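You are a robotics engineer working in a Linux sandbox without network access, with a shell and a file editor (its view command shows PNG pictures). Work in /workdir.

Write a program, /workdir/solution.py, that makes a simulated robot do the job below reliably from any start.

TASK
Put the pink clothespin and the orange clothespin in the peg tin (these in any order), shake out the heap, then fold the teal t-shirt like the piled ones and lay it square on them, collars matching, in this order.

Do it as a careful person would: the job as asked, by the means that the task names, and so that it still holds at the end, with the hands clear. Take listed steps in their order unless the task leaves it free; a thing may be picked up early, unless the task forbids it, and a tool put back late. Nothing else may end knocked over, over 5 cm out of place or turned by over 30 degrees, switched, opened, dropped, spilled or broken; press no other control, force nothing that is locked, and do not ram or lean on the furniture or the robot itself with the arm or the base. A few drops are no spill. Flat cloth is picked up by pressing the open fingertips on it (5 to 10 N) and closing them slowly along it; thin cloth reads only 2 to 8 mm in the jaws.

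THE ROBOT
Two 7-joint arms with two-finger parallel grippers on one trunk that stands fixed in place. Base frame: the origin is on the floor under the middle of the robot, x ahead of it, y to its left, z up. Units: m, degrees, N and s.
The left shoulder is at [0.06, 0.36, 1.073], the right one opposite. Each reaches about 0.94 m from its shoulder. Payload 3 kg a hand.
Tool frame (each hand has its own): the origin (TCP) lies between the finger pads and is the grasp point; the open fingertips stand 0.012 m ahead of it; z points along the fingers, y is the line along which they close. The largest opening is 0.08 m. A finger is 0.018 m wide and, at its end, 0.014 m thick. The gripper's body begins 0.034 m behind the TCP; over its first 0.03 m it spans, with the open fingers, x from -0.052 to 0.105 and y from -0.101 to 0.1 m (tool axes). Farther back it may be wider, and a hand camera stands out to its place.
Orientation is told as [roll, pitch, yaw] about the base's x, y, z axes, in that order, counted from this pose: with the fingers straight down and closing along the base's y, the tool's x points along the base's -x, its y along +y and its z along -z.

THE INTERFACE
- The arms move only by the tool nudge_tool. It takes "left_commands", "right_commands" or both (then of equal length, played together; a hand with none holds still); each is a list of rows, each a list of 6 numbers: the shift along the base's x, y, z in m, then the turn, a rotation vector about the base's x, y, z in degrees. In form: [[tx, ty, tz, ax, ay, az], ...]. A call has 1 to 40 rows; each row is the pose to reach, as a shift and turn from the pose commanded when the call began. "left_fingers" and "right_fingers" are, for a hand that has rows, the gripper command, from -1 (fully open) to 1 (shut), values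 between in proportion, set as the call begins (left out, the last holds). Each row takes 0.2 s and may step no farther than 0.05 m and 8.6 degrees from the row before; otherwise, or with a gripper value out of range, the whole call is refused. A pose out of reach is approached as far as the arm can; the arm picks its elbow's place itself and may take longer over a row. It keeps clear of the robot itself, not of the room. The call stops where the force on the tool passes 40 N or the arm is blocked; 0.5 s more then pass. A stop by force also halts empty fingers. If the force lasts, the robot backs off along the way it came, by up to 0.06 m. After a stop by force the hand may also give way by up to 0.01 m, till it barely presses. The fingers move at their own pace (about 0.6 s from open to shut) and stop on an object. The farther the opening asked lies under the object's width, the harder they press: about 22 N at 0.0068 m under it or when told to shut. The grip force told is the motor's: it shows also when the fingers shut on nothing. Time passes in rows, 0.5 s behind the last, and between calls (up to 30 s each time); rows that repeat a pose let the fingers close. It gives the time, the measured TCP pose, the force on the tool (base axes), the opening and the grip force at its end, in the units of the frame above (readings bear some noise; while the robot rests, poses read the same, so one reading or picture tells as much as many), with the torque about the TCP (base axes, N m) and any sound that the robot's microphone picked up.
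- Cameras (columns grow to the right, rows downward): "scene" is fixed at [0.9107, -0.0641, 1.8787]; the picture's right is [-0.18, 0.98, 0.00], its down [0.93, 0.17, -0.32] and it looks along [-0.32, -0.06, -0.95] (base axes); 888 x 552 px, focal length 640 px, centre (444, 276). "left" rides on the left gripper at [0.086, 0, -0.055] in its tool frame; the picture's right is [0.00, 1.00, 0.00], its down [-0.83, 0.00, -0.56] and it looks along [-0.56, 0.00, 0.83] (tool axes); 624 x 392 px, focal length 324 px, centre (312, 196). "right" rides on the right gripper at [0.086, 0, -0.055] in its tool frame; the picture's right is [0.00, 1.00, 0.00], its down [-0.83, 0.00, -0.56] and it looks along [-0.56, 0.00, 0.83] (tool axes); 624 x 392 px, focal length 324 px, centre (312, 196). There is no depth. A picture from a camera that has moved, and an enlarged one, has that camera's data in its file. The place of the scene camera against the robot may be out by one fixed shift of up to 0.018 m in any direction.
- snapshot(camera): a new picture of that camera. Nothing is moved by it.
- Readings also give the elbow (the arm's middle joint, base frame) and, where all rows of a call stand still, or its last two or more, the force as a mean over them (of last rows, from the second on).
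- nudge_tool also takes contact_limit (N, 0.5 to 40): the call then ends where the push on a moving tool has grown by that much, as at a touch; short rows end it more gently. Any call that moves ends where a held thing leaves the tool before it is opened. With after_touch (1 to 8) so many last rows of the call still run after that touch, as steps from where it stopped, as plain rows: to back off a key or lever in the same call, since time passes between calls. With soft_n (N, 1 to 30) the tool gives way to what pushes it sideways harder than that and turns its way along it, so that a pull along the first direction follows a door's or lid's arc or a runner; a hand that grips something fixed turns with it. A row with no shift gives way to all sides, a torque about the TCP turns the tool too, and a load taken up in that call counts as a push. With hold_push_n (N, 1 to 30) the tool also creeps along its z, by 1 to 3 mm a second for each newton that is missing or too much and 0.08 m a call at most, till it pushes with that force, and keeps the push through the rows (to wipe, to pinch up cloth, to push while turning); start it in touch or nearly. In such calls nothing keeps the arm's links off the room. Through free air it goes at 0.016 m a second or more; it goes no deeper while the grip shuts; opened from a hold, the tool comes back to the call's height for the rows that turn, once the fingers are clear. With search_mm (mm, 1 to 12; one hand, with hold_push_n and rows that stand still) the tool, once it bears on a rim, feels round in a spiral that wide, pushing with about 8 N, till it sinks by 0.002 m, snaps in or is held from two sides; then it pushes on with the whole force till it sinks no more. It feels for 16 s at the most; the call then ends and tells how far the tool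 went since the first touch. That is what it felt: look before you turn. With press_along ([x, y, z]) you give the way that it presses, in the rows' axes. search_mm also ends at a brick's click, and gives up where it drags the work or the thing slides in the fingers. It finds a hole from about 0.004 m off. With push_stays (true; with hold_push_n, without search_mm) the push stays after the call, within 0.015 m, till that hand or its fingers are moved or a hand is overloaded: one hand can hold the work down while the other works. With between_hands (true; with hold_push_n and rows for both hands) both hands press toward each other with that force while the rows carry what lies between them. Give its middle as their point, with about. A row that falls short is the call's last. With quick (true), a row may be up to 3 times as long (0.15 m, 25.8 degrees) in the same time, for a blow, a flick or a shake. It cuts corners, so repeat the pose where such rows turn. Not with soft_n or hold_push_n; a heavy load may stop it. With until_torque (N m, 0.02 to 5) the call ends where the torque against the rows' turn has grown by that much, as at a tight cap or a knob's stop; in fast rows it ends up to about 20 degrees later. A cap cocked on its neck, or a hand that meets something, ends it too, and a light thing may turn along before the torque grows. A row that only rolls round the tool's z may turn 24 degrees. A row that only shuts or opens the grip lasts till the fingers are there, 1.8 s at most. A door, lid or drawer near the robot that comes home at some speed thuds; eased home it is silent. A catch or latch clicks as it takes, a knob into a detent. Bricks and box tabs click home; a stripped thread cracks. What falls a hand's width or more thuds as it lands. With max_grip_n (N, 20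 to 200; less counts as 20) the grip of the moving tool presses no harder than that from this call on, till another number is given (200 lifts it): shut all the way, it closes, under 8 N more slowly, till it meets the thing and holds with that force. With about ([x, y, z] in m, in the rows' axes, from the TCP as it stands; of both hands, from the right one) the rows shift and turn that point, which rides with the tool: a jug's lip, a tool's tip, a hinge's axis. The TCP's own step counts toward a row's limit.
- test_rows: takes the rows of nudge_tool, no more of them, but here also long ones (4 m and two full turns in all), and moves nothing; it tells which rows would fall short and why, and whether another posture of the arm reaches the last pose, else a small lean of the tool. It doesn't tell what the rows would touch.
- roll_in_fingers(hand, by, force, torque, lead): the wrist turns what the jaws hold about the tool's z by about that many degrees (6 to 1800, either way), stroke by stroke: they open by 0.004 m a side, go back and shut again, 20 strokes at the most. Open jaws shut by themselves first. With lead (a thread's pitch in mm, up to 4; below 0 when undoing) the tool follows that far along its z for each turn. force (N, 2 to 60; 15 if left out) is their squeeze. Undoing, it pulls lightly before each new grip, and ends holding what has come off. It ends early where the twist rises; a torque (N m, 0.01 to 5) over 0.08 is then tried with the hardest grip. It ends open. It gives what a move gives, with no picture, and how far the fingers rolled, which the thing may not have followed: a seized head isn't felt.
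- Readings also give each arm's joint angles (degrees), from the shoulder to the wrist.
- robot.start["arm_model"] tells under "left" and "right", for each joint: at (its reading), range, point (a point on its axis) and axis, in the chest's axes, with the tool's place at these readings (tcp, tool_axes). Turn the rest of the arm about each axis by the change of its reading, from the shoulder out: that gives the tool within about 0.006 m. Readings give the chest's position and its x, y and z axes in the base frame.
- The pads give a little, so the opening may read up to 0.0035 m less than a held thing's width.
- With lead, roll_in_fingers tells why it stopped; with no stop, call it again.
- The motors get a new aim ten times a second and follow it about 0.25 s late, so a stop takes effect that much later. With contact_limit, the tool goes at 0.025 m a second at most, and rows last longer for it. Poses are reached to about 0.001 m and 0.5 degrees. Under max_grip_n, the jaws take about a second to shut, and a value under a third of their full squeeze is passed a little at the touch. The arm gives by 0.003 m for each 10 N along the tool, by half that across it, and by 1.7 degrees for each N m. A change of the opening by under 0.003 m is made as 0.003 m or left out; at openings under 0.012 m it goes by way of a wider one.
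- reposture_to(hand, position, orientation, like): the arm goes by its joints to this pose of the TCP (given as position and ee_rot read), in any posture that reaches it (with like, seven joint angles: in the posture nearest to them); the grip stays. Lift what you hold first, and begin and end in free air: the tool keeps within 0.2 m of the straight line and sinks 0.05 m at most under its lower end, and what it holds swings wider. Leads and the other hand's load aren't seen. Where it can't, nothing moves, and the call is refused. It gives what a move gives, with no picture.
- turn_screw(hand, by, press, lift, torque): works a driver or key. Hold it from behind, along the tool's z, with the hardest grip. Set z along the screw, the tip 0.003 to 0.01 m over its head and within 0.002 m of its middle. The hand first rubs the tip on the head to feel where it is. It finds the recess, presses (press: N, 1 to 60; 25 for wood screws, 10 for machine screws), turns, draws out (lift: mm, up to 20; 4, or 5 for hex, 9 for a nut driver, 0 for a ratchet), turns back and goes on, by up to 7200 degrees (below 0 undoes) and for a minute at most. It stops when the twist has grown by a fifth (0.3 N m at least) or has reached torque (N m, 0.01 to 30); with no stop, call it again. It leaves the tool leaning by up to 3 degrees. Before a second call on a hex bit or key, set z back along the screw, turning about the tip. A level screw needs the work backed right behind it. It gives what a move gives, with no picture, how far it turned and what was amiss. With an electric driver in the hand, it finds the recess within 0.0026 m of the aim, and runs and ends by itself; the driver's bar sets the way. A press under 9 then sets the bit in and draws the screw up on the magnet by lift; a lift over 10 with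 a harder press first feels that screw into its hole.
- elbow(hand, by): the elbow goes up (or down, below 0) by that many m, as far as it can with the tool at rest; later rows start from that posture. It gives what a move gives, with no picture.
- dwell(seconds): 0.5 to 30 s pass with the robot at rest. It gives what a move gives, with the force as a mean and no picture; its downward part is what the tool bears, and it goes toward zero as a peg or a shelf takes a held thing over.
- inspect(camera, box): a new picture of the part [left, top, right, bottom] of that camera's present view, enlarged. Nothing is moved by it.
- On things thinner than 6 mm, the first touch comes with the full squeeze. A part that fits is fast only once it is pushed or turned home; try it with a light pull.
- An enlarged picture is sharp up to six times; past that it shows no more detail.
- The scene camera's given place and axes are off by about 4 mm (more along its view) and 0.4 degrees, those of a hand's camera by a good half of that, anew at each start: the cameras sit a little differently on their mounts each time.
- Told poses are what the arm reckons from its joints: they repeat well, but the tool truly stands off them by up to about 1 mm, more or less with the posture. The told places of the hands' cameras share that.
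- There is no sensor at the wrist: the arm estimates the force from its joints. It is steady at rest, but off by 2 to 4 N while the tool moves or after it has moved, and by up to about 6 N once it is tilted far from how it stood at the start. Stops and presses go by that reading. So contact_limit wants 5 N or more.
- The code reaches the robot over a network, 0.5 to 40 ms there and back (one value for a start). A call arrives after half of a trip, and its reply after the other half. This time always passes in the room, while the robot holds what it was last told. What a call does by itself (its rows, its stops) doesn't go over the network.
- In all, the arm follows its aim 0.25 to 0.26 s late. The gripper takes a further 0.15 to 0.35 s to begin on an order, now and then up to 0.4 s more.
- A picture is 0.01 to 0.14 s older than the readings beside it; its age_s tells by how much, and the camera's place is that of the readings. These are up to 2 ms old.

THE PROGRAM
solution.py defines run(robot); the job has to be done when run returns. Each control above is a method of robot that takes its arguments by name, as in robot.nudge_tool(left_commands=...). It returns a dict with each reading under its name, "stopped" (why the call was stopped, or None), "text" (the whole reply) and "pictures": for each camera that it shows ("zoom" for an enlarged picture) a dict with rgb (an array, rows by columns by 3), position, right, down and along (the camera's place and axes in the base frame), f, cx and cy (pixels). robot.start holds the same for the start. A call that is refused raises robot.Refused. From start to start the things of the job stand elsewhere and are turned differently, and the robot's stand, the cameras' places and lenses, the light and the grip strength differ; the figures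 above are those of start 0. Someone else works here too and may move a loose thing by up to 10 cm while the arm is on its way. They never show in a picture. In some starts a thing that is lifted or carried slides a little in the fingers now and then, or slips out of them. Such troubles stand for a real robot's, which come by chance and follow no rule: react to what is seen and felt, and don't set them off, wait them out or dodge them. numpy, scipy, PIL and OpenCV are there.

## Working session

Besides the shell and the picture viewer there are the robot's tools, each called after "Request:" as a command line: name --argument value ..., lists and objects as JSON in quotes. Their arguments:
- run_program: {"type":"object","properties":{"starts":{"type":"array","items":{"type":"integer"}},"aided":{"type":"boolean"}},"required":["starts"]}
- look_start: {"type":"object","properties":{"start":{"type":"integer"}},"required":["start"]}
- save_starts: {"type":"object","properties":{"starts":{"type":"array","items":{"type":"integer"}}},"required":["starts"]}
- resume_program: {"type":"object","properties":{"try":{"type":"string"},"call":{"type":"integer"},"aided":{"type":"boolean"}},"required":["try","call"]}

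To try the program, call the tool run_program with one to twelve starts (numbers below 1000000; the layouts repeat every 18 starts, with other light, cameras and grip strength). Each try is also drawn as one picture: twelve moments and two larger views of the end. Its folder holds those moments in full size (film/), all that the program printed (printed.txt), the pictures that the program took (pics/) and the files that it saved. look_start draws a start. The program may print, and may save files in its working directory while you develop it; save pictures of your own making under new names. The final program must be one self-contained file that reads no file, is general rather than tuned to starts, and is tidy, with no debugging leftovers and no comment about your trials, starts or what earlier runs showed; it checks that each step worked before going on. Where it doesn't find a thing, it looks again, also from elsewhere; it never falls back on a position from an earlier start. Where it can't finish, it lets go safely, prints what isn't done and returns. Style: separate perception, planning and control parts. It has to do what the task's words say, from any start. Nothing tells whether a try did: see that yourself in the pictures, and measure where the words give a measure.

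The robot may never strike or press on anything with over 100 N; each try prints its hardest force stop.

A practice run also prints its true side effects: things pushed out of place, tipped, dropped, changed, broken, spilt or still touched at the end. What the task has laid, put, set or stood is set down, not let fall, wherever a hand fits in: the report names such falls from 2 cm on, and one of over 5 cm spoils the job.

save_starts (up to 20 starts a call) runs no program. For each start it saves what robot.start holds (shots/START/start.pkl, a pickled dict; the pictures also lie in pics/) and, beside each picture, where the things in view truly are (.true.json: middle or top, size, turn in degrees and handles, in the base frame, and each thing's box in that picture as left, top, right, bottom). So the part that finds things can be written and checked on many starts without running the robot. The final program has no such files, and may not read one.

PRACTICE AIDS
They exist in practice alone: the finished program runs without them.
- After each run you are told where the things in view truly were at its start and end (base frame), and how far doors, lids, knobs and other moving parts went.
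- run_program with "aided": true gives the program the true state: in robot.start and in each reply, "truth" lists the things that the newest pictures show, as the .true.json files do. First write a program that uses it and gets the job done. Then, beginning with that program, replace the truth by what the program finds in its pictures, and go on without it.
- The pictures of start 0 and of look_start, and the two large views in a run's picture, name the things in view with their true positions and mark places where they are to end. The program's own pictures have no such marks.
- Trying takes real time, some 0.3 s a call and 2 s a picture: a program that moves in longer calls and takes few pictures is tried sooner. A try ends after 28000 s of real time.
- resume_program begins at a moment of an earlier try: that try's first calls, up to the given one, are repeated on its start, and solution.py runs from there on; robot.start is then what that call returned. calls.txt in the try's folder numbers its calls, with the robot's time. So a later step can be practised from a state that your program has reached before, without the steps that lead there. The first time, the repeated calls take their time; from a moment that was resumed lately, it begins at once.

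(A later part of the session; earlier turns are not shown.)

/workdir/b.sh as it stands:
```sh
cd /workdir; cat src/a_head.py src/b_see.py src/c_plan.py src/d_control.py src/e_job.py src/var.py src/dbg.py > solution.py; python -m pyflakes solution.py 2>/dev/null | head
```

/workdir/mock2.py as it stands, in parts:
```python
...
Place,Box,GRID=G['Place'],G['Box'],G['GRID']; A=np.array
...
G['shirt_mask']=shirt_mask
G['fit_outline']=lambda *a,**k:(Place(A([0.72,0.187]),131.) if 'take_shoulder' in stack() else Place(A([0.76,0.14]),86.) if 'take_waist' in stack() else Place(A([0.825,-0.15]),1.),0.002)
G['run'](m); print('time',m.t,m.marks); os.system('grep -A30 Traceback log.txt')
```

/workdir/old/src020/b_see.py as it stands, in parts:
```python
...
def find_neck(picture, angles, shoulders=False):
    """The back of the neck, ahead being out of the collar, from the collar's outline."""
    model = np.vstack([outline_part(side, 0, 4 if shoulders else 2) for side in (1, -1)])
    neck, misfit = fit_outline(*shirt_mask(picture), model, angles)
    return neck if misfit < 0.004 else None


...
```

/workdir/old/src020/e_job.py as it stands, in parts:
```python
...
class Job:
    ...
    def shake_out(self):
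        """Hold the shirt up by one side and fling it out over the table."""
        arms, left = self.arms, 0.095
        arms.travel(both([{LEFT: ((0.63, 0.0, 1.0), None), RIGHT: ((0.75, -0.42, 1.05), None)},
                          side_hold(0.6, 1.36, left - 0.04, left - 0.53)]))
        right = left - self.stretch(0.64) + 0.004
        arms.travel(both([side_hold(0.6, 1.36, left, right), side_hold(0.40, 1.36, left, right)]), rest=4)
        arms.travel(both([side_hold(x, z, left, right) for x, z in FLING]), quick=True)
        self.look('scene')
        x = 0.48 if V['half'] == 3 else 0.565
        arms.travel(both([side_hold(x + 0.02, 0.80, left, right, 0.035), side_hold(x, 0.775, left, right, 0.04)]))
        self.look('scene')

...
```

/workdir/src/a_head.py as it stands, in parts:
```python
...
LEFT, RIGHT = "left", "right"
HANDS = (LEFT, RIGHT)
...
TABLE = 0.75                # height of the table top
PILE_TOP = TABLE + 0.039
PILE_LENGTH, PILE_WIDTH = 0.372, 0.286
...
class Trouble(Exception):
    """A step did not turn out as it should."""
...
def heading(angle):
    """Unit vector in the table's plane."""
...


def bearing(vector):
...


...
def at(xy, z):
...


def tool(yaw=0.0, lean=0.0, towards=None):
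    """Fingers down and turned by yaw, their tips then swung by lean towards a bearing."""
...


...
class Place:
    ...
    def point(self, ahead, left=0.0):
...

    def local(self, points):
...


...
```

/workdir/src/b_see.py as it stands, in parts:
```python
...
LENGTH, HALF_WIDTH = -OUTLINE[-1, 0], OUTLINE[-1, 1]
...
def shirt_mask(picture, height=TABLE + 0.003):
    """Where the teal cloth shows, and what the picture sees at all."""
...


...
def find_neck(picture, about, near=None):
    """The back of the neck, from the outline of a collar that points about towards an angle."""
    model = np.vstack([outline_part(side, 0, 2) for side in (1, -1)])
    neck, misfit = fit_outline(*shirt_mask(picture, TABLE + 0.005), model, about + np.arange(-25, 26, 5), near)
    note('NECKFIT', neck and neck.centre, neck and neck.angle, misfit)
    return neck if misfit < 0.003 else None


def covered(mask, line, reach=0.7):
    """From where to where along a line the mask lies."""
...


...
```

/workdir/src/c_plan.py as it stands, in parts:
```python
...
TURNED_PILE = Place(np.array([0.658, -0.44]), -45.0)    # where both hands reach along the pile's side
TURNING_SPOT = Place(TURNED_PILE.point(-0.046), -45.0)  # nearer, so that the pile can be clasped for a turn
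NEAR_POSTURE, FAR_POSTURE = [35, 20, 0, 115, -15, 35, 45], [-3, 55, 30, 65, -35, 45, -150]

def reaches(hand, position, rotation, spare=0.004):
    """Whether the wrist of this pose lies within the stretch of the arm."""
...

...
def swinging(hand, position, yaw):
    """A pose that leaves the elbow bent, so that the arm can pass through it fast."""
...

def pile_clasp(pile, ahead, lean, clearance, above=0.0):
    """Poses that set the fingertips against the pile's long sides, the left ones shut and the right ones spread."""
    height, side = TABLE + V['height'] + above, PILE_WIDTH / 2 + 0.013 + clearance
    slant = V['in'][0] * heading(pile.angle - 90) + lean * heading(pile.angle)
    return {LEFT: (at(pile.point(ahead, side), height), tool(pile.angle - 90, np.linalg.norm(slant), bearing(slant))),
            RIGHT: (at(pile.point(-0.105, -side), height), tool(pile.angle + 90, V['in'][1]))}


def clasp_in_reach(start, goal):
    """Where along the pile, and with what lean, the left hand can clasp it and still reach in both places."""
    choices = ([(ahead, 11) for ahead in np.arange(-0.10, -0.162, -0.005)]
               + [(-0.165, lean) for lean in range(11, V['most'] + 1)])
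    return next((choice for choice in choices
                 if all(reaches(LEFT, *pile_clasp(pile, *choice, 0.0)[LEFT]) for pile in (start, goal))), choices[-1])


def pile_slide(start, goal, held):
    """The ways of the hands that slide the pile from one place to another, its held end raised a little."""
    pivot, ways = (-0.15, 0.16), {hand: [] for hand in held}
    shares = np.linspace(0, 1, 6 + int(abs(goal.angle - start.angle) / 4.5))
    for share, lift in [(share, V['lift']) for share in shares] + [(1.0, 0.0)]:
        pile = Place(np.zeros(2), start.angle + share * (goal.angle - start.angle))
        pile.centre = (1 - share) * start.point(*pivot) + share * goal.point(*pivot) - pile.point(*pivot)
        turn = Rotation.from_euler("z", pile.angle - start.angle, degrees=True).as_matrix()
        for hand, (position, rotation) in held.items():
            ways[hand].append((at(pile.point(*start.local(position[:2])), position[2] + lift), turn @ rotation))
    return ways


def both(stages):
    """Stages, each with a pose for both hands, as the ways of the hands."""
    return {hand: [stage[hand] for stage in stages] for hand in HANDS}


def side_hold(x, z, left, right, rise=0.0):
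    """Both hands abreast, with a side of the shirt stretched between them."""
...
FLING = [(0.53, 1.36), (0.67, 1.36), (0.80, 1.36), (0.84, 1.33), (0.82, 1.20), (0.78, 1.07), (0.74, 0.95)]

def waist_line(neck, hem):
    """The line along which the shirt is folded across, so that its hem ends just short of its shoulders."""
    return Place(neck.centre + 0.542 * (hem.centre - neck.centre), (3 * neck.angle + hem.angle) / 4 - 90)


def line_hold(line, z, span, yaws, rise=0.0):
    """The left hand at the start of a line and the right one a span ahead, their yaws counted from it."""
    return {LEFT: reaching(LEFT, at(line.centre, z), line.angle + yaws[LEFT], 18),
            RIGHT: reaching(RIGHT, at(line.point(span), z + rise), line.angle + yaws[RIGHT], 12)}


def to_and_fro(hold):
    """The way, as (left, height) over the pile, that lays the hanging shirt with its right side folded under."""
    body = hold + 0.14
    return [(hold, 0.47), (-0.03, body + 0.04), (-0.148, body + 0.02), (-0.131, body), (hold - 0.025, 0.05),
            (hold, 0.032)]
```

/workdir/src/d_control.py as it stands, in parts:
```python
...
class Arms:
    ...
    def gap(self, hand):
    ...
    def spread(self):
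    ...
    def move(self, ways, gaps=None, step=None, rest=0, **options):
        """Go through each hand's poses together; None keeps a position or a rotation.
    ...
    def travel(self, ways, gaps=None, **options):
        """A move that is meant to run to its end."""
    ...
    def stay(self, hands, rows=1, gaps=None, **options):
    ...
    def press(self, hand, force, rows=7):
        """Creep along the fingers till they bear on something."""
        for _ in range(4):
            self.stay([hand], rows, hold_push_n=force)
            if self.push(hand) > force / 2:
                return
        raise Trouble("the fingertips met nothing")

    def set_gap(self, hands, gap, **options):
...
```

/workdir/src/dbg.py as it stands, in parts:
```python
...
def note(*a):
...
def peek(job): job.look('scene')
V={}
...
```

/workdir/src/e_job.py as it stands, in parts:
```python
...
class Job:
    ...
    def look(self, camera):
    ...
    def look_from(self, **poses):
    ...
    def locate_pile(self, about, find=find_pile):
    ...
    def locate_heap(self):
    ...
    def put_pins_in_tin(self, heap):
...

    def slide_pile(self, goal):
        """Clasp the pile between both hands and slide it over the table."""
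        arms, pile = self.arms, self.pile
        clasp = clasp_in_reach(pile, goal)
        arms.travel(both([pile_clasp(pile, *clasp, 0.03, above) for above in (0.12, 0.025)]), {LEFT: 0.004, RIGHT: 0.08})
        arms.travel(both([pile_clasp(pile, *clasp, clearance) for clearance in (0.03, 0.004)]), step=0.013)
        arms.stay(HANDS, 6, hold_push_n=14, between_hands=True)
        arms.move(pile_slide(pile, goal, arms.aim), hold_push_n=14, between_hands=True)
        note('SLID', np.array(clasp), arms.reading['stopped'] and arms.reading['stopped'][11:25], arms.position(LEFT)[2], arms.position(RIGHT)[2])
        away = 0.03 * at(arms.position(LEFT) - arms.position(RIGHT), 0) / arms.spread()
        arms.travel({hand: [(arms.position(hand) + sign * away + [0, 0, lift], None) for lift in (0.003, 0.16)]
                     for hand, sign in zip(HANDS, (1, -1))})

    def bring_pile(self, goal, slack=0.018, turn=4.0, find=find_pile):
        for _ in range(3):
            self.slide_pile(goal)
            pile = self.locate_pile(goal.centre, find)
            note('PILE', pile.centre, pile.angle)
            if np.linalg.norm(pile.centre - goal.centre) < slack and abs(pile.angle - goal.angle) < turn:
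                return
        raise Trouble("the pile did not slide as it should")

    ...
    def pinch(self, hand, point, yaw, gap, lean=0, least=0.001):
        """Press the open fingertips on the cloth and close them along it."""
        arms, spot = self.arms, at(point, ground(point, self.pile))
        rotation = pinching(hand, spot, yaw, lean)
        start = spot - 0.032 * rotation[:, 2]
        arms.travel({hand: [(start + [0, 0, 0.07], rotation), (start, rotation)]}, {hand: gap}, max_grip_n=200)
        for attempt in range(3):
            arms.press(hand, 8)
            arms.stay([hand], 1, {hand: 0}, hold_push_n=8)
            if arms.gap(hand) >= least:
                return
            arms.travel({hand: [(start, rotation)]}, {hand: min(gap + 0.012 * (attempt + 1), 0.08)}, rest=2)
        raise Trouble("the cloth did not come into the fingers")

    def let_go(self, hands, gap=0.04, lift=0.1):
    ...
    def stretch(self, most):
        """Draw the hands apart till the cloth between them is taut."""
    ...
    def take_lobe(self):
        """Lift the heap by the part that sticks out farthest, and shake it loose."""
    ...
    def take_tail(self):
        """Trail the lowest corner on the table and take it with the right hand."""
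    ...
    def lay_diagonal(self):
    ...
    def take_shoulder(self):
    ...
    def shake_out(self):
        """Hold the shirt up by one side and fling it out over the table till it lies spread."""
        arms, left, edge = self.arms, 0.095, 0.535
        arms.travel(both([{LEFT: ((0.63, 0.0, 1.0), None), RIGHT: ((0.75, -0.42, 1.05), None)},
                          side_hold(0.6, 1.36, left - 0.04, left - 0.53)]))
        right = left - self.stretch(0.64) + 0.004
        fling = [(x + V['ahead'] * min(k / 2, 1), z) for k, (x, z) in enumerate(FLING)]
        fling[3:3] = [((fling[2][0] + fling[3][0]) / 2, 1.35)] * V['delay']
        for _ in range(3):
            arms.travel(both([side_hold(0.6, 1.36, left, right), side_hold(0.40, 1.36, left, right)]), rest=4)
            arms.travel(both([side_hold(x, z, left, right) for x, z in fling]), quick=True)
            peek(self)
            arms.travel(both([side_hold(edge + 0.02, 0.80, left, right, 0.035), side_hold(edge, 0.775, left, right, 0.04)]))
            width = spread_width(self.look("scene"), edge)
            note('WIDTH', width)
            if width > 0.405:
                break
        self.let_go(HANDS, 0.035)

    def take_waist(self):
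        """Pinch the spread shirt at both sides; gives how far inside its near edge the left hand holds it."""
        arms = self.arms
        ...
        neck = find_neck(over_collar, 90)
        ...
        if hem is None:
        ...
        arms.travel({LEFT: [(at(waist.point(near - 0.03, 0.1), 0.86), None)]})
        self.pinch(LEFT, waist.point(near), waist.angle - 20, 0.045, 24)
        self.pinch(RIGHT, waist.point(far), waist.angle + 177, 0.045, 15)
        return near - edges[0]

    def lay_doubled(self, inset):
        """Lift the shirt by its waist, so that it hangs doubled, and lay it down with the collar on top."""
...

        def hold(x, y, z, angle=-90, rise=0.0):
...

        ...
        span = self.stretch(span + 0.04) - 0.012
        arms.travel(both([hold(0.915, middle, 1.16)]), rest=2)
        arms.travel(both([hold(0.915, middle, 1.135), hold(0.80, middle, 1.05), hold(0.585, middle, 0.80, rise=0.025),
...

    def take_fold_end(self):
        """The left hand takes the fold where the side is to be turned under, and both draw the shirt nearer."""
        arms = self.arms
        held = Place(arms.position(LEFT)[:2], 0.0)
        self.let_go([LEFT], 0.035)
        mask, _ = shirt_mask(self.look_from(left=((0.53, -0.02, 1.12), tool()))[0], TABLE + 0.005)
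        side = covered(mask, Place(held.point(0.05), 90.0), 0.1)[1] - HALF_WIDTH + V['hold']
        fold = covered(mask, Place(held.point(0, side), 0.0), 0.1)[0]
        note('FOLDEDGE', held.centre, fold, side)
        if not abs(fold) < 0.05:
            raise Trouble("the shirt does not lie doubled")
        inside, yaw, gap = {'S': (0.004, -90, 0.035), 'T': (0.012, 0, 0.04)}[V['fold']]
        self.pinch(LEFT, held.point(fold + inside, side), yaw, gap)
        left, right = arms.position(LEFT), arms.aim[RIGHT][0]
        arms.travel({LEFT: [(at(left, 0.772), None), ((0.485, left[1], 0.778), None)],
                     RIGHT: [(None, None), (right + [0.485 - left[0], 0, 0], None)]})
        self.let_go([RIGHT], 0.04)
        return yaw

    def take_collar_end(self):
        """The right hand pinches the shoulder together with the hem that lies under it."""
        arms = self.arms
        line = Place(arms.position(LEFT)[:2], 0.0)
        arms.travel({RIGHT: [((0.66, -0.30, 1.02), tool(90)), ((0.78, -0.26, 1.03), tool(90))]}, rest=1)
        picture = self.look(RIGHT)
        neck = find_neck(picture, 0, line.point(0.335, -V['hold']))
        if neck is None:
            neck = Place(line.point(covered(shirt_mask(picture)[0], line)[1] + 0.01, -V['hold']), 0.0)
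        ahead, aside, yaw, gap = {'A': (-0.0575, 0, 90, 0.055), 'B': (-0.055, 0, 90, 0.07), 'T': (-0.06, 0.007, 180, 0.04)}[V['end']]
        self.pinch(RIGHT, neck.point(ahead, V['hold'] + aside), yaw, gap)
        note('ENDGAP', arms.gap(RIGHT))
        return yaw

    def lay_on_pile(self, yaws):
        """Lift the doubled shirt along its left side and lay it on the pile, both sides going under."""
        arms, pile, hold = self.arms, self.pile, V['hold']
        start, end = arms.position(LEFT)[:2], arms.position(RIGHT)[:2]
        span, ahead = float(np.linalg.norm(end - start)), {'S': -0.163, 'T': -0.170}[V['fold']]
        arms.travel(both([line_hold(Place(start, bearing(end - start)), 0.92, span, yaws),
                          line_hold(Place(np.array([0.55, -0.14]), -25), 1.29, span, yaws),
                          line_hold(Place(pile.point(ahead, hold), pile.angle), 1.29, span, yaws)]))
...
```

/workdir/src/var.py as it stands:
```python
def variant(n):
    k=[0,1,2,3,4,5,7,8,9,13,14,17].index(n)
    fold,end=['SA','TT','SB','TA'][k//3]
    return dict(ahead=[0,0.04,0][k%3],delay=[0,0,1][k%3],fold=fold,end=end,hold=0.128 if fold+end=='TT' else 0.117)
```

```bash
cd /workdir && cp -r src old/src024 && python - <<'E'
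import re
def sub(f,a,b):
    s=open(f).read(); assert s.count(a)==1,(f,a,s.count(a)); open(f,'w').write(s.replace(a,b))
def between(f,a,b,new):
    s=open(f).read(); i=s.index(a); j=s.index(b,i) if b else len(s); open(f,'w').write(s[:i]+new+s[j:])
P='src/c_plan.py'; J='src/e_job.py'
between(P,'def pile_clasp','def both(','''def pile_clasp(pile, ahead, lean, clearance, above=0.0):
    """Poses that set the fingertips against the pile's long sides, the left ones shut and the right ones spread."""
    height, side = TABLE + 0.02 + above, PILE_WIDTH / 2 + 0.007 + clearance
    slant = 5 * heading(pile.angle - 90) + lean * heading(pile.angle)
    return {LEFT: (at(pile.point(ahead, side), height), tool(pile.angle - 90, np.linalg.norm(slant), bearing(slant))),
            RIGHT: (at(pile.point(-0.11, -side), height), tool(pile.angle + 90, 6))}


def clasp_in_reach(start, goal):
    """Where along the pile, and with what lean, the left hand can clasp it and still reach in both places."""
    choices = ([(ahead, 11) for ahead in np.arange(-0.10, -0.157, -0.005)] + [(-0.16, lean) for lean in range(11, 21)]
               + [(-0.168, 20)])
    return next((choice for choice in choices
                 if all(reaches(LEFT, *pile_clasp(pile, *choice, 0.0)[LEFT]) for pile in (start, goal))), choices[-1])


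def pile_slide(start, goal, held):
    """The ways of the hands that slide the pile from one place to another."""
    pivot, ways = (-0.15, 0.16), {hand: [] for hand in held}
    for share in np.linspace(0, 1, 6 + int(abs(goal.angle - start.angle) / 4.5)):
        pile = Place(np.zeros(2), start.angle + share * (goal.angle - start.angle))
        pile.centre = (1 - share) * start.point(*pivot) + share * goal.point(*pivot) - pile.point(*pivot)
        turn = Rotation.from_euler("z", pile.angle - start.angle, degrees=True).as_matrix()
        for hand, (position, rotation) in held.items():
            ways[hand].append((at(pile.point(*start.local(position[:2])), position[2]), turn @ rotation))
    return ways


''')
between(P,'def waist_line','def line_hold','''def waist_line(neck, hem):
    """The line along which the shirt is folded across, so that its hem ends just short of its shoulders."""
    axis = float(np.median([neck.angle, hem.angle + 2, 88]))
    return Place(neck.centre - COLLAR_HALF * heading(axis), axis - 90)


''')
between(P,'def to_and_fro',None,'''def to_and_fro(pile, span, shifts):
    """The lines and heights of the hands that lay the hanging shirt on the pile with both its sides folded under."""
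    way = [([max(landing - shift, -0.155) for shift in shifts], height)
           for landing, height in ((0.157, 0.50), (0.09, 0.43), (0.021, 0.36), (-0.06, 0.305))]
    way += [([left, left], height) for left, height in ((-0.145, 0.28), (0.093, 0.05), (0.118, 0.032))]
    return [(Place(pile.point(-0.174, fold), pile.angle + np.degrees(np.arcsin((collar - fold) / span))), PILE_TOP + height)
            for (fold, collar), height in way]
''')
sub(P,'NEAR_POSTURE, FAR','COLLAR_HALF = 0.336                                     # from the neck to the fold across the waist\nSIDE_FOLD = 0.128                                       # from the middle of the shirt to the folds along it\nNEAR_POSTURE, FAR')

between(J,'    def slide_pile','    def bring_pile','''    def slide_pile(self, goal):
        """Clasp the pile between both hands and slide it over the table."""
        arms, pile = self.arms, self.pile
        clasp = clasp_in_reach(pile, goal)
        arms.travel(both([pile_clasp(pile, *clasp, 0.024, above) for above in (0.12, 0.022)]), {LEFT: 0.004, RIGHT: 0.08})
        arms.travel(both([pile_clasp(pile, *clasp, *offset) for offset in ((0.014, 0.004), (0.005, 0.0))]), step=0.011)
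        arms.stay(HANDS, 6, hold_push_n=14, between_hands=True)
        arms.move(pile_slide(pile, goal, arms.aim), hold_push_n=14, between_hands=True)
        note('SLID', np.array(clasp), arms.reading['stopped'] and arms.reading['stopped'][11:25], arms.position(LEFT)[2], arms.position(RIGHT)[2])
        away = at(arms.position(LEFT) - arms.position(RIGHT), 0) / arms.spread()
        arms.travel({hand: [(arms.position(hand) + sign * out * away + [0, 0, lift], None)
                            for out, lift in ((0.008, 0.002), (0.026, 0.022), (0.03, 0.16))]
                     for hand, sign in zip(HANDS, (1, -1))})

''')
sub(J,'''            arms.stay([hand], 1, {hand: 0}, hold_push_n=8)
            if arms.gap(hand) >= least:
                return
''','''            for _ in range(4):
                if not arms.stay([hand], 1, {hand: 0}, hold_push_n=8) and arms.gap(hand) < 0.018:
                    break
            if least <= arms.gap(hand) < 0.018:
                return
''')
between(J,'        fling = [(x + V','        for _ in range(3):\n            arms.travel(both([side_hold(0.6','')
sub(J,'for x, z in fling]), quick=True)\n            peek(self)\n','for x, z in FLING]), quick=True)\n')
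sub(J,'width > 0.405','width > 0.42')
sub(J,'waist.angle - 20, 0.045, 24','waist.angle - 20, 0.04, 24')
sub(J,'waist.angle + 177, 0.045, 15','waist.angle + 177, 0.04, 15')
between(J,'        arms.travel(both([hold(0.915, middle, 1.16)])','    def take_fold_end','''        if V['swing']:
            def swing(x, z):
                return {hand: swinging(hand, position, line_yaw) for (hand, (position, _)), line_yaw
                        in zip(hold(x, middle, z).items(), (yaws[LEFT] - 90, yaws[RIGHT] - 90))}
            arms.travel(both([swing(0.70, 1.19), swing(0.56, 1.19)]), rest=3)
            arms.travel(both([swing(x, z) for x, z in ((0.66, 1.19), (0.77, 1.19), (0.85, 1.18), (0.86, 1.12), (0.83, 1.04),
                                                       (0.79, 0.97))]), quick=True)
        else:
            arms.travel(both([hold(0.922, middle, 1.16)]), rest=2)
            arms.travel(both([hold(0.922, middle, 1.13), hold(0.875, middle, 1.085)]), step=0.035)
        arms.travel(both([hold(0.585, middle, 0.80, rise=0.025), hold(0.572, middle, 0.775, rise=0.04)]), step=0.035)
        peek(self)

''')
between(J,'    def take_fold_end',None,'''    def take_fold_end(self):
        """The left hand takes the fold where the side is to be turned under, and both draw the shirt nearer."""
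        arms = self.arms
        held = Place(arms.position(LEFT)[:2], 0.0)
        self.let_go([LEFT], 0.035)
        mask, _ = shirt_mask(self.look_from(left=((0.53, -0.02, 1.12), tool()))[0], TABLE + 0.005)
        side = covered(mask, Place(held.point(0.05), 90.0), 0.1)[1] - HALF_WIDTH + SIDE_FOLD
        fold = covered(mask, Place(held.point(0, side), 0.0), 0.1)[0]
        note('FOLDEDGE', held.centre, fold, side)
        if not abs(fold) < 0.05:
            raise Trouble("the shirt does not lie doubled")
        self.pinch(LEFT, held.point(fold + 0.012, side), 0, 0.04)
        left, right = arms.position(LEFT), arms.aim[RIGHT][0]
        arms.travel({LEFT: [(at(left, 0.772), None), ((0.455, left[1], 0.778), None)],
                     RIGHT: [(None, None), (right + [0.455 - left[0], 0, 0], None)]})
        self.let_go([RIGHT], 0.04)

    def take_collar_end(self):
        """The right hand pinches the shoulder together with the hem that lies under it."""
        arms = self.arms
        line = Place(arms.position(LEFT)[:2], 0.0)
        arms.travel({RIGHT: [((0.64, -0.30, 1.02), tool(90)), ((0.75, -0.26, 1.03), tool(90))]}, rest=1)
        neck = find_neck(self.look(RIGHT), 0, line.point(COLLAR_HALF, -SIDE_FOLD))
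        ahead, left = (COLLAR_HALF, -SIDE_FOLD) if neck is None else line.local(neck.centre)
        self.pinch(RIGHT, line.point(min(V['span'], LENGTH - ahead - 0.05), left + SIDE_FOLD + 0.007), 180, 0.04)
        note('ENDGAP', arms.gap(RIGHT), ahead, left)

    def lay_on_pile(self):
        """Lift the doubled shirt along its left side and lay it on the pile, both sides going under."""
        arms, pile, yaws = self.arms, self.pile, {LEFT: 0, RIGHT: 180}
        start, end = arms.position(LEFT)[:2], arms.position(RIGHT)[:2]
        span = float(np.linalg.norm(end - start))
        arms.travel(both([line_hold(Place(start, bearing(end - start)), 0.92, span, yaws),
                          line_hold(Place(np.array([0.53, -0.14]), -25), 1.29, span, yaws),
                          line_hold(Place(pile.point(-0.174, 0.12), pile.angle), 1.29, span, yaws)]))
        note('SPAN', span)
        span = self.stretch(span + 0.04) - 0.008
        for k, shifts in enumerate(V['shifts']):
            stages = [line_hold(line, height, span, yaws) for line, height in to_and_fro(pile, span, shifts)]
            if k:
                arms.travel(both([line_hold(Place(pile.point(-0.174, 0.08), pile.angle), 1.0, span, yaws)]))
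            arms.travel(both(stages[:1]), rest=2)
            peek(self)
            arms.travel(both(stages[1:]), step=0.035)
            note('LAID', shifts)
            peek(self)
        arms.set_gap(HANDS, 0.045)
        arms.travel({hand: [(arms.position(hand) + at(sign * heading(pile.angle), lift), None) for lift in (0.012, 0.14)]
                     for hand, sign in zip(HANDS, (-0.02, 0.0))})
        arms.travel({LEFT: [((0.5, 0.1, 1.1), tool(-60))], RIGHT: [((0.65, -0.45, 1.15), tool(20))]}, quick=True)
        self.look_from(right=((0.48, -0.44, 1.25), tool(0, -4)))
        self.look_from(right=(at(pile.point(-0.30, -0.03), 0.93), tool(pile.angle, 22)))


def run(robot):
    job = Job(robot)
    job.look("scene")
    heap = job.locate_heap()
    job.locate_pile((0.76, -0.38))
    job.put_pins_in_tin(heap)
    home = job.locate_pile(job.pile.centre)
    job.bring_pile(TURNING_SPOT, 0.045, 12)
    job.bring_pile(TURNED_PILE, 0.018, 5)
    job.take_lobe()
    job.take_tail()
    job.lay_diagonal()
    job.take_shoulder()
    job.shake_out()
    job.lay_doubled(job.take_waist())
    job.take_fold_end()
    job.take_collar_end()
    job.lay_on_pile()
    job.bring_pile(home, 0.025, 10, find_stack)
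    peek(job)
''')
sub('src/b_see.py','misfit < 0.003 else','misfit < 0.004 else')
open('src/var.py','w').write('''

def variant(n):
    k=[0,1,2,3,4,5,7,8,9,13,14,17].index(n)
    S=[(0.06,0.06),(0.10,0.10),(0.12,0.06),(0.16,0.09)]
    return dict(swing=k%2,span=[0.235,0.255][k//2%2],shifts=[S[(k//3+j)%4] for j in (1,2,3,4)])
''')
E
sh b.sh; sed -i 's/Place(A(\[0.825,-0.15\]),1.)/Place(A([0.795,-0.15]),1.)/' mock2.py; python mock2.py 0; python mock2.py 1 | tail -30
```

```text
{'swing': 0, 'span': 0.235, 'shifts': [(0.1, 0.1), (0.12, 0.06), (0.16, 0.09), (0.06, 0.06)]}
call 55 slide_pile:798 bring_pile:804 right short 0.000 dq 37 [ 0.417 -0.461  0.93 ] [ 21. -22. -43. 162. -18.  34. -50.]
call 57 slide_pile:792 bring_pile:804 right short 0.000 dq 36 [ 0.425 -0.453  0.792] [  31.   17.  -35.  155.   63.   16. -110.]
call 61 slide_pile:798 bring_pile:804 right short 0.000 dq 38 [ 0.453 -0.496  0.93 ] [ 34. -17. -58. 154. -15.  34. -55.]
call 86 shake_out:896 run:1016 right short 0.000 dq 40 [ 0.74  -0.461  0.95 ] [  33.   35.  -46.  105.   38.   40. -122.]
call 90 look_from:647 take_waist:907 left short 0.000 dq 46 [ 0.5  -0.02  1.27] [ 86.   8. -50.  82.   6.  93.  37.]
call 90 look_from:647 take_waist:907 right short 0.000 dq 44 [ 0.46 -0.42  1.27] [ 100.   46. -136.  114.   31.  101.  -40.]
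  repost left [ 30.  -1.   0. 146. -15.  18.  29.] (np.float64(0.454), np.int64(1), np.int64(0))
  repost right [  -4.   58.   25.   66.  -37.   44. -145.] (np.float64(0.41), np.int64(4), np.int64(1))
   clearance press:579 pinch:820 (np.float64(0.187), np.int64(2), np.int64(1))
   clearance pinch:822 take_waist:920 (np.float64(0.187), np.int64(2), np.int64(1))
call 111 let_go:831 take_fold_end:964 right short 0.000 dq 26 [ 0.445 -0.293  0.915] [ -8. -14.  21. 165.  13.  17. -86.]
   clearance lay_on_pile:981 run:1020 (np.float64(0.189), np.int64(2), np.int64(1))
   clearance lay_on_pile:992 run:1020 (np.float64(0.186), np.int64(2), np.int64(1))
   clearance lay_on_pile:990 run:1020 (np.float64(0.179), np.int64(4), np.int64(1))
   clearance lay_on_pile:992 run:1020 (np.float64(0.169), np.int64(2), np.int64(1))
   clearance lay_on_pile:990 run:1020 (np.float64(0.169), np.int64(4), np.int64(1))
   clearance lay_on_pile:992 run:1020 (np.float64(0.162), np.int64(2), np.int64(1))
   clearance lay_on_pile:992 run:1020 (np.float64(0.189), np.int64(2), np.int64(1))
time 241.10000000000002 {'put_pins_in_tin': 2, 'slide_pile': 59, 'take_lobe': 82, 'take_tail': 99, 'lay_diagonal': 106, 'take_shoulder': 117, 'shake_out': 123, 'take_waist': 136, 'lay_doubled': 154, 'take_fold_end': 166, 'take_collar_end': 178, 'lay_on_pile': 186}
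{'swing': 1, 'span': 0.235, 'shifts': [(0.1, 0.1), (0.12, 0.06), (0.16, 0.09), (0.06, 0.06)]}
call 55 slide_pile:798 bring_pile:804 right short 0.000 dq 36 [ 0.417 -0.461  0.93 ] [ 20. -22. -42. 162. -17.  34. -51.]
call 57 slide_pile:792 bring_pile:804 right short 0.000 dq 35 [ 0.425 -0.453  0.792] [  30.   17.  -34.  155.   63.   15. -109.]
call 61 slide_pile:798 bring_pile:804 right short 0.000 dq 36 [ 0.453 -0.496  0.93 ] [ 33. -16. -57. 154. -15.  34. -56.]
call 90 look_from:647 take_waist:907 left short 0.000 dq 47 [ 0.5  -0.02  1.27] [ 90.   9. -54.  82.   7.  93.  36.]
call 90 look_from:647 take_waist:907 right short 0.000 dq 58 [ 0.46 -0.42  1.27] [ 29. -31. -27. 116. -13.  92.   5.]
  repost left [ 30.  -1.   0. 146. -15.  18.  29.] (np.float64(0.574), np.int64(2), np.int64(4))
  repost right [  -4.   58.   25.   66.  -37.   44. -145.] (np.float64(0.41), np.int64(4), np.int64(1))
   clearance press:579 pinch:820 (np.float64(0.187), np.int64(2), np.int64(1))
   clearance pinch:822 take_waist:920 (np.float64(0.187), np.int64(2), np.int64(1))
call 111 let_go:831 take_fold_end:964 right short 0.000 dq 33 [ 0.445 -0.293  0.915] [-13. -14.  27. 165.  18.  17. -89.]
   clearance lay_on_pile:992 run:1020 (np.float64(0.185), np.int64(2), np.int64(1))
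   clearance lay_on_pile:990 run:1020 (np.float64(0.182), np.int64(4), np.int64(1))
   clearance lay_on_pile:992 run:1020 (np.float64(0.171), np.int64(2), np.int64(1))
   clearance lay_on_pile:990 run:1020 (np.float64(0.172), np.int64(4), np.int64(1))
   clearance lay_on_pile:992 run:1020 (np.float64(0.163), np.int64(2), np.int64(1))
   clearance lay_on_pile:992 run:1020 (np.float64(0.189), np.int64(2), np.int64(1))
time 240.10000000000005 {'put_pins_in_tin': 2, 'slide_pile': 59, 'take_lobe': 82, 'take_tail': 99, 'lay_diagonal': 106, 'take_shoulder': 117, 'shake_out': 123, 'take_waist': 136, 'lay_doubled': 154, 'take_fold_end': 165, 'take_collar_end': 177, 'lay_on_pile': 185}
```

```bash
cd /workdir && sed -i 's/arms.set_gap(HANDS, 0.045)/arms.set_gap(HANDS, 0.03)/' src/e_job.py && sh b.sh && python mock2.py 4 | tail -1
```

```text
time 234.3 {'put_pins_in_tin': 2, 'slide_pile': 56, 'take_lobe': 79, 'take_tail': 92, 'lay_diagonal': 99, 'take_shoulder': 110, 'shake_out': 116, 'take_waist': 129, 'lay_doubled': 147, 'take_fold_end': 159, 'take_collar_end': 171, 'lay_on_pile': 179}
```

Request:
run_program --starts '[0,1,2,3,4,5,7,8,9,13,14,17]' --aided true

```text
start 0: the program ran to its end; ended at 395 s after 242 calls; force stops 2, the hardest at 40 N; side effects: line pile was pushed out of place; picture: runs/025_start0/film.png
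truly, at the start (base frame, m): pink clothespin middle [0.677, -0.593, 0.758], turned -98.0 degrees; peg tin inside top [0.658, 0.321, 0.754], turned -101.0 degrees; orange clothespin middle [0.78, -0.57, 0.758], turned -90.0 degrees; teal t-shirt middle [0.724, 0.005, 0.791], its own corners (two of the hem, then the upper outer ends) [[0.629, -0.008, 0.759], [0.732, 0.027, 0.751], [0.638, -0.102, 0.758], [0.649, 0.069, 0.751]], the middle of its top edge [0.83, -0.029, 0.754], 12% lying open; folded beige t-shirt middle [0.765, -0.399, 0.779], turned -87.0 degrees
truly, at the end (base frame, m): pink clothespin middle [0.656, 0.338, 0.762], turned -99.0 degrees; peg tin inside top [0.658, 0.321, 0.754], turned -101.0 degrees; orange clothespin middle [0.653, 0.298, 0.762], turned -95.0 degrees; teal t-shirt middle [0.714, -0.385, 0.8], its own corners (two of the hem, then the upper outer ends) [[0.564, -0.419, 0.785], [0.526, -0.402, 0.668], [0.816, -0.309, 0.793], [0.806, -0.442, 0.803]], the middle of its top edge [0.873, -0.399, 0.809], 28% lying open; folded beige t-shirt middle [0.793, -0.368, 0.779], turned -90.0 degrees; folded grey t-shirt middle [0.801, -0.363, 0.759], turned -89.0 degrees
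{'swing': 0, 'span': 0.235, 'shifts': [(0.1, 0.1), (0.12, 0.06), (0.16, 0.09), (0.06, 0.06)]}
^^^^
  File "solution.py", line 1021, in run
    job.bring_pile(home, 0.025, 10, find_stack)
    ~~~~~~~~~~~~~~^^^^^^^^^^^^^^^^^^^^^^^^^^^^^
  File "solution.py", line 809, in bring_pile
    raise Trouble("the pile did not slide as it should")
<run_path>.Trouble: the pile did not slide as it should

start 1: the program ran to its end; ended at 146 s after 105 calls; force stops 0; side effects: line pile was pushed out of place; picture: runs/025_start1/film.png
truly, at the start (base frame, m): pink clothespin middle [0.633, -0.588, 0.758], turned -103.0 degrees; peg tin inside top [0.631, 0.297, 0.754], turned -87.0 degrees; orange clothespin middle [0.757, -0.592, 0.758], turned -94.0 degrees; teal t-shirt middle [0.724, 0.005, 0.791], its own corners (two of the hem, then the upper outer ends) [[0.629, -0.008, 0.759], [0.732, 0.027, 0.751], [0.638, -0.102, 0.758], [0.649, 0.069, 0.751]], the middle of its top edge [0.83, -0.029, 0.754], 12% lying open; peg tin middle [0.631, 0.297, 0.767], turned -87.0 degrees; folded beige t-shirt middle [0.765, -0.399, 0.779], turned -87.0 degrees
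truly, at the end (base frame, m): pink clothespin middle [0.627, 0.274, 0.762], turned -89.0 degrees; peg tin inside top [0.631, 0.297, 0.754], turned -87.0 degrees; orange clothespin middle [0.628, 0.316, 0.762], turned -85.0 degrees; teal t-shirt middle [0.724, 0.005, 0.791], its own corners (two of the hem, then the upper outer ends) [[0.629, -0.008, 0.759], [0.732, 0.027, 0.751], [0.638, -0.102, 0.758], [0.649, 0.069, 0.751]], the middle of its top edge [0.83, -0.029, 0.754], 12% lying open; folded beige t-shirt middle [0.667, -0.428, 0.779], turned -131.0 degrees; folded grey t-shirt middle [0.659, -0.422, 0.759], turned -132.0 degrees
{'swing': 1, 'span': 0.235, 'shifts': [(0.1, 0.1), (0.12, 0.06), (0.16, 0.09), (0.06, 0.06)]}
       ~~~~^^^^^
  File "solution.py", line 1011, in run
    job.bring_pile(TURNED_PILE, 0.018, 5)
    ~~~~~~~~~~~~~~^^^^^^^^^^^^^^^^^^^^^^^
  File "solution.py", line 809, in bring_pile
    raise Trouble("the pile did not slide as it should")
<run_path>.Trouble: the pile did not slide as it should

start 2: the program ran to its end; ended at 364 s after 220 calls; force stops 0; side effects: none; picture: runs/025_start2/film.png
truly, at the start (base frame, m): pink clothespin middle [0.65, -0.58, 0.758], turned -80.0 degrees; peg tin inside top [0.659, 0.321, 0.754], turned -98.0 degrees; orange clothespin middle [0.763, -0.578, 0.758], turned -90.0 degrees; teal t-shirt middle [0.736, -0.025, 0.791], its own corners (two of the hem, then the upper outer ends) [[0.831, -0.012, 0.759], [0.728, -0.047, 0.751], [0.822, 0.082, 0.758], [0.811, -0.089, 0.751]], the middle of its top edge [0.63, 0.009, 0.754], 12% lying open; peg tin middle [0.659, 0.321, 0.767], turned -98.0 degrees
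truly, at the end (base frame, m): pink clothespin middle [0.657, 0.345, 0.762], turned -100.0 degrees; peg tin inside top [0.659, 0.321, 0.754], turned -98.0 degrees; orange clothespin middle [0.654, 0.302, 0.762], turned -101.0 degrees; teal t-shirt middle [0.733, -0.399, 0.808], its own corners (two of the hem, then the upper outer ends) [[0.732, -0.391, 0.812], [0.613, -0.314, 0.77], [0.815, -0.312, 0.79], [0.822, -0.458, 0.798]], the middle of its top edge [0.962, -0.369, 0.791], 27% lying open; folded beige t-shirt middle [0.814, -0.39, 0.779], turned -86.0 degrees; folded grey t-shirt middle [0.811, -0.382, 0.759], turned -85.0 degrees
{'swing': 0, 'span': 0.255, 'shifts': [(0.1, 0.1), (0.12, 0.06), (0.16, 0.09), (0.06, 0.06)]}
Trying again: the pink pin was missed

start 3: the program ran to its end; ended at 272 s after 159 calls; force stops 1, the hardest at 40 N; side effects: line pile was pushed out of place; line tee is still touched; picture: runs/025_start3/film.png
truly, at the start (base frame, m): pink clothespin middle [0.632, -0.586, 0.758], turned -86.0 degrees; peg tin inside top [0.659, 0.318, 0.754], turned -68.0 degrees; orange clothespin middle [0.747, -0.575, 0.758], turned -91.0 degrees; teal t-shirt middle [0.724, 0.005, 0.791], its own corners (two of the hem, then the upper outer ends) [[0.629, -0.008, 0.759], [0.732, 0.027, 0.751], [0.638, -0.102, 0.758], [0.649, 0.069, 0.751]], the middle of its top edge [0.83, -0.029, 0.754], 12% lying open; folded beige t-shirt middle [0.765, -0.399, 0.779], turned -87.0 degrees; folded grey t-shirt middle [0.77, -0.405, 0.759], turned -90.0 degrees; peg tin middle [0.659, 0.318, 0.767], turned -68.0 degrees
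truly, at the end (base frame, m): pink clothespin middle [0.662, 0.298, 0.762], turned -72.0 degrees; peg tin inside top [0.659, 0.318, 0.754], turned -68.0 degrees; orange clothespin middle [0.652, 0.331, 0.762], turned -70.0 degrees; teal t-shirt middle [0.661, -0.242, 1.048], its own corners (two of the hem, then the upper outer ends) [[0.535, -0.186, 0.95], [0.599, -0.193, 0.803], [0.725, -0.365, 0.825], [0.753, -0.237, 1.067]], the middle of its top edge [0.811, -0.37, 1.179], 14% lying open
{'swing': 1, 'span': 0.255, 'shifts': [(0.12, 0.06), (0.16, 0.09), (0.06, 0.06), (0.1, 0.1)]}
^
  File "solution.py", line 571, in travel
    raise Trouble(f"a move was stopped ({stopped})")
<run_path>.Trouble: a move was stopped (stopped in row 16 (right hand): the force on the tool passed its limit at 40 N (the readings are from after the stop); the commanded pose is now the measured one)

start 4: the program ran to its end; ended at 372 s after 237 calls; force stops 1, the hardest at 40 N; side effects: none; picture: runs/025_start4/film.png
truly, at the start (base frame, m): pink clothespin middle [0.643, -0.592, 0.758], turned -82.0 degrees; peg tin inside top [0.682, 0.314, 0.754], turned -106.0 degrees; orange clothespin middle [0.74, -0.591, 0.758], turned -93.0 degrees; teal t-shirt middle [0.736, -0.025, 0.791], its own corners (two of the hem, then the upper outer ends) [[0.831, -0.012, 0.759], [0.728, -0.047, 0.751], [0.822, 0.082, 0.758], [0.811, -0.089, 0.751]], the middle of its top edge [0.63, 0.009, 0.754], 12% lying open; folded beige t-shirt middle [0.76, -0.366, 0.779], turned -88.0 degrees; folded grey t-shirt middle [0.766, -0.373, 0.759], turned -91.0 degrees
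truly, at the end (base frame, m): pink clothespin middle [0.681, 0.333, 0.762], turned -105.0 degrees; peg tin inside top [0.682, 0.314, 0.754], turned -106.0 degrees; orange clothespin middle [0.674, 0.29, 0.762], turned -104.0 degrees; teal t-shirt middle [0.736, -0.38, 0.793], its own corners (two of the hem, then the upper outer ends) [[0.537, -0.406, 0.649], [0.597, -0.263, 0.791], [0.854, -0.364, 0.79], [0.846, -0.432, 0.812]], the middle of its top edge [0.9, -0.388, 0.795], 33% lying open; folded beige t-shirt middle [0.76, -0.366, 0.779], turned -85.0 degrees; folded grey t-shirt middle [0.766, -0.359, 0.759], turned -85.0 degrees
{'swing': 0, 'span': 0.235, 'shifts': [(0.12, 0.06), (0.16, 0.09), (0.06, 0.06), (0.1, 0.1)]}
Trying again: the orange pin was missed

start 5: the program ran to its end; ended at 335 s after 200 calls; force stops 0; side effects: none; picture: runs/025_start5/film.png
truly, at the start (base frame, m): pink clothespin middle [0.664, -0.587, 0.758], turned -85.0 degrees; peg tin inside top [0.679, 0.298, 0.754], turned -84.0 degrees; orange clothespin middle [0.772, -0.595, 0.758], turned -84.0 degrees; teal t-shirt middle [0.736, -0.025, 0.791], its own corners (two of the hem, then the upper outer ends) [[0.831, -0.012, 0.759], [0.728, -0.047, 0.751], [0.822, 0.082, 0.758], [0.811, -0.089, 0.751]], the middle of its top edge [0.63, 0.009, 0.754], 12% lying open; folded beige t-shirt middle [0.765, -0.399, 0.779], turned -87.0 degrees; folded grey t-shirt middle [0.77, -0.405, 0.759], turned -90.0 degrees; peg tin middle [0.679, 0.298, 0.767], turned -84.0 degrees
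truly, at the end (base frame, m): pink clothespin middle [0.676, 0.278, 0.762], turned -85.0 degrees; peg tin inside top [0.679, 0.298, 0.754], turned -84.0 degrees; orange clothespin middle [0.677, 0.319, 0.762], turned -86.0 degrees; teal t-shirt middle [0.755, -0.406, 0.804], its own corners (two of the hem, then the upper outer ends) [[0.904, -0.289, 0.802], [0.853, -0.378, 0.791], [0.793, -0.373, 0.794], [0.801, -0.447, 0.812]], the middle of its top edge [0.93, -0.386, 0.791], 28% lying open; folded beige t-shirt middle [0.76, -0.398, 0.779], turned -85.0 degrees; folded grey t-shirt middle [0.765, -0.393, 0.759], turned -85.0 degrees
truly, parts that move: brown carton back bottom flap turns from 90 (shut) to 0 (open) degrees: 0 at the start, 0 to 0 on the way, 0 at the end
{'swing': 1, 'span': 0.235, 'shifts': [(0.12, 0.06), (0.16, 0.09), (0.06, 0.06), (0.1, 0.1)]}

start 7: the program ran to its end; ended at 356 s after 209 calls; force stops 1, the hardest at 40 N; side effects: line pile was pushed out of place; picture: runs/025_start7/film.png
truly, at the start (base frame, m): pink clothespin middle [0.642, -0.59, 0.758], turned -80.0 degrees; peg tin inside top [0.639, 0.294, 0.754], turned -74.0 degrees; orange clothespin middle [0.75, -0.579, 0.758], turned -81.0 degrees; teal t-shirt middle [0.724, 0.005, 0.791], its own corners (two of the hem, then the upper outer ends) [[0.629, -0.008, 0.759], [0.732, 0.027, 0.751], [0.638, -0.102, 0.758], [0.649, 0.069, 0.751]], the middle of its top edge [0.83, -0.029, 0.754], 12% lying open; folded beige t-shirt middle [0.762, -0.393, 0.779], turned -88.0 degrees; folded grey t-shirt middle [0.769, -0.4, 0.759], turned -91.0 degrees
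truly, at the end (base frame, m): pink clothespin middle [0.642, 0.275, 0.762], turned -76.0 degrees; peg tin inside top [0.639, 0.294, 0.754], turned -74.0 degrees; orange clothespin middle [0.631, 0.316, 0.762], turned -75.0 degrees; teal t-shirt middle [0.735, -0.415, 0.797], its own corners (two of the hem, then the upper outer ends) [[0.609, -0.475, 0.763], [0.586, -0.386, 0.752], [0.852, -0.327, 0.79], [0.827, -0.475, 0.794]], the middle of its top edge [0.988, -0.362, 0.791], 33% lying open; folded beige t-shirt middle [0.815, -0.384, 0.779], turned -84.0 degrees; folded grey t-shirt middle [0.817, -0.375, 0.759], turned -84.0 degrees
{'swing': 0, 'span': 0.255, 'shifts': [(0.16, 0.09), (0.06, 0.06), (0.1, 0.1), (0.12, 0.06)]}

start 8: the program ran to its end; ended at 375 s after 224 calls; force stops 0; side effects: line pile was pushed out of place; picture: runs/025_start8/film.png
truly, at the start (base frame, m): pink clothespin middle [0.657, -0.573, 0.758], turned -93.0 degrees; peg tin inside top [0.678, 0.317, 0.754], turned -120.0 degrees; orange clothespin middle [0.774, -0.589, 0.758], turned -88.0 degrees; teal t-shirt middle [0.736, -0.025, 0.791], its own corners (two of the hem, then the upper outer ends) [[0.831, -0.012, 0.759], [0.728, -0.047, 0.751], [0.822, 0.082, 0.758], [0.811, -0.089, 0.751]], the middle of its top edge [0.63, 0.009, 0.754], 12% lying open; peg tin middle [0.678, 0.317, 0.767], turned -120.0 degrees
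truly, at the end (base frame, m): pink clothespin middle [0.682, 0.338, 0.762], turned -120.0 degrees; peg tin inside top [0.678, 0.317, 0.754], turned -120.0 degrees; orange clothespin middle [0.669, 0.298, 0.762], turned -120.0 degrees; teal t-shirt middle [0.762, -0.403, 0.801], its own corners (two of the hem, then the upper outer ends) [[0.535, -0.486, 0.734], [0.648, -0.318, 0.794], [0.865, -0.312, 0.79], [0.854, -0.458, 0.812]], the middle of its top edge [0.987, -0.363, 0.791], 33% lying open; folded beige t-shirt middle [0.813, -0.384, 0.779], turned -83.0 degrees; folded grey t-shirt middle [0.814, -0.377, 0.759], turned -82.0 degrees
{'swing': 1, 'span': 0.255, 'shifts': [(0.16, 0.09), (0.06, 0.06), (0.1, 0.1), (0.12, 0.06)]}
Trying again: a move was stopped (stopped in row 9 (right hand): the held thing left the tool; the commanded pose is now the measured one)

start 9: the program ran to its end; ended at 345 s after 201 calls; force stops 1, the hardest at 40 N; side effects: none; picture: runs/025_start9/film.png
truly, at the start (base frame, m): pink clothespin middle [0.673, -0.58, 0.758], turned -90.0 degrees; peg tin inside top [0.645, 0.303, 0.754], turned -101.0 degrees; orange clothespin middle [0.775, -0.579, 0.758], turned -86.0 degrees; teal t-shirt middle [0.724, 0.005, 0.791], its own corners (two of the hem, then the upper outer ends) [[0.629, -0.008, 0.759], [0.732, 0.027, 0.751], [0.638, -0.102, 0.758], [0.649, 0.069, 0.751]], the middle of its top edge [0.83, -0.029, 0.754], 12% lying open; folded beige t-shirt middle [0.753, -0.388, 0.779], turned -87.0 degrees; folded grey t-shirt middle [0.758, -0.393, 0.759], turned -90.0 degrees
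truly, at the end (base frame, m): pink clothespin middle [0.644, 0.324, 0.762], turned -101.0 degrees; peg tin inside top [0.645, 0.303, 0.754], turned -101.0 degrees; orange clothespin middle [0.64, 0.282, 0.762], turned -100.0 degrees; teal t-shirt middle [0.731, -0.404, 0.804], its own corners (two of the hem, then the upper outer ends) [[0.587, -0.46, 0.795], [0.585, -0.349, 0.789], [0.834, -0.332, 0.796], [0.832, -0.452, 0.811]], the middle of its top edge [0.9, -0.394, 0.802], 29% lying open; folded beige t-shirt middle [0.764, -0.387, 0.779], turned -86.0 degrees; folded grey t-shirt middle [0.761, -0.381, 0.759], turned -86.0 degrees
{'swing': 0, 'span': 0.235, 'shifts': [(0.16, 0.09), (0.06, 0.06), (0.1, 0.1), (0.12, 0.06)]}

start 13: the program ran to its end; ended at 341 s after 210 calls; force stops 0; side effects: none; picture: runs/025_start13/film.png
truly, at the start (base frame, m): pink clothespin middle [0.658, -0.577, 0.758], turned -90.0 degrees; peg tin inside top [0.657, 0.295, 0.754], turned -120.0 degrees; orange clothespin middle [0.763, -0.59, 0.758], turned -82.0 degrees; teal t-shirt middle [0.736, -0.025, 0.791], its own corners (two of the hem, then the upper outer ends) [[0.831, -0.012, 0.759], [0.728, -0.047, 0.751], [0.822, 0.082, 0.758], [0.811, -0.089, 0.751]], the middle of its top edge [0.63, 0.009, 0.754], 12% lying open; folded beige t-shirt middle [0.765, -0.399, 0.779], turned -87.0 degrees; folded grey t-shirt middle [0.77, -0.405, 0.759], turned -90.0 degrees
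truly, at the end (base frame, m): pink clothespin middle [0.662, 0.314, 0.762], turned -120.0 degrees; peg tin inside top [0.657, 0.295, 0.754], turned -120.0 degrees; orange clothespin middle [0.644, 0.275, 0.762], turned -122.0 degrees; teal t-shirt middle [0.765, -0.422, 0.8], its own corners (two of the hem, then the upper outer ends) [[0.508, -0.48, 0.716], [0.664, -0.315, 0.799], [0.863, -0.382, 0.79], [0.856, -0.465, 0.816]], the middle of its top edge [0.998, -0.363, 0.778], 36% lying open; folded beige t-shirt middle [0.788, -0.39, 0.779], turned -80.0 degrees; folded grey t-shirt middle [0.782, -0.384, 0.759], turned -79.0 degrees
{'swing': 1, 'span': 0.235, 'shifts': [(0.06, 0.06), (0.1, 0.1), (0.12, 0.06), (0.16, 0.09)]}

start 14: the program ran to its end; ended at 385 s after 240 calls; force stops 0; side effects: none; picture: runs/025_start14/film.png
truly, at the start (base frame, m): pink clothespin middle [0.648, -0.595, 0.758], turned -94.0 degrees; peg tin inside top [0.673, 0.291, 0.754], turned -62.0 degrees; orange clothespin middle [0.76, -0.597, 0.758], turned -90.0 degrees; teal t-shirt middle [0.736, -0.025, 0.791], its own corners (two of the hem, then the upper outer ends) [[0.831, -0.012, 0.759], [0.728, -0.047, 0.751], [0.822, 0.082, 0.758], [0.811, -0.089, 0.751]], the middle of its top edge [0.63, 0.009, 0.754], 12% lying open; folded beige t-shirt middle [0.765, -0.399, 0.779], turned -87.0 degrees
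truly, at the end (base frame, m): pink clothespin middle [0.679, 0.268, 0.762], turned -60.0 degrees; peg tin inside top [0.673, 0.291, 0.754], turned -62.0 degrees; orange clothespin middle [0.66, 0.298, 0.762], turned -64.0 degrees; teal t-shirt middle [0.742, -0.418, 0.801], its own corners (two of the hem, then the upper outer ends) [[0.879, -0.317, 0.791], [0.748, -0.383, 0.8], [0.767, -0.383, 0.79], [0.81, -0.441, 0.804]], the middle of its top edge [0.937, -0.389, 0.791], 30% lying open; folded beige t-shirt middle [0.76, -0.398, 0.779], turned -85.0 degrees; folded grey t-shirt middle [0.765, -0.392, 0.759], turned -85.0 degrees
{'swing': 0, 'span': 0.255, 'shifts': [(0.06, 0.06), (0.1, 0.1), (0.12, 0.06), (0.16, 0.09)]}
Trying again: the pink pin was missed

start 17: the program ran to its end; ended at 326 s after 202 calls; force stops 0; side effects: none; picture: runs/025_start17/film.png
truly, at the start (base frame, m): pink clothespin middle [0.649, -0.581, 0.758], turned -94.0 degrees; peg tin inside top [0.642, 0.323, 0.754], turned -105.0 degrees; orange clothespin middle [0.771, -0.591, 0.758], turned -98.0 degrees; teal t-shirt middle [0.736, -0.025, 0.791], its own corners (two of the hem, then the upper outer ends) [[0.831, -0.012, 0.759], [0.728, -0.047, 0.751], [0.822, 0.082, 0.758], [0.811, -0.089, 0.751]], the middle of its top edge [0.63, 0.009, 0.754], 12% lying open; peg tin middle [0.642, 0.323, 0.767], turned -105.0 degrees
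truly, at the end (base frame, m): pink clothespin middle [0.64, 0.342, 0.762], turned -104.0 degrees; peg tin inside top [0.642, 0.323, 0.754], turned -105.0 degrees; orange clothespin middle [0.632, 0.3, 0.762], turned -104.0 degrees; teal t-shirt middle [0.734, -0.419, 0.801], its own corners (two of the hem, then the upper outer ends) [[0.567, -0.543, 0.752], [0.603, -0.326, 0.791], [0.806, -0.366, 0.79], [0.842, -0.45, 0.808]], the middle of its top edge [0.982, -0.397, 0.777], 35% lying open; folded beige t-shirt middle [0.764, -0.398, 0.779], turned -86.0 degrees; folded grey t-shirt middle [0.769, -0.391, 0.759], turned -86.0 degrees
{'swing': 1, 'span': 0.255, 'shifts': [(0.06, 0.06), (0.1, 0.1), (0.12, 0.06), (0.16, 0.09)]}
```

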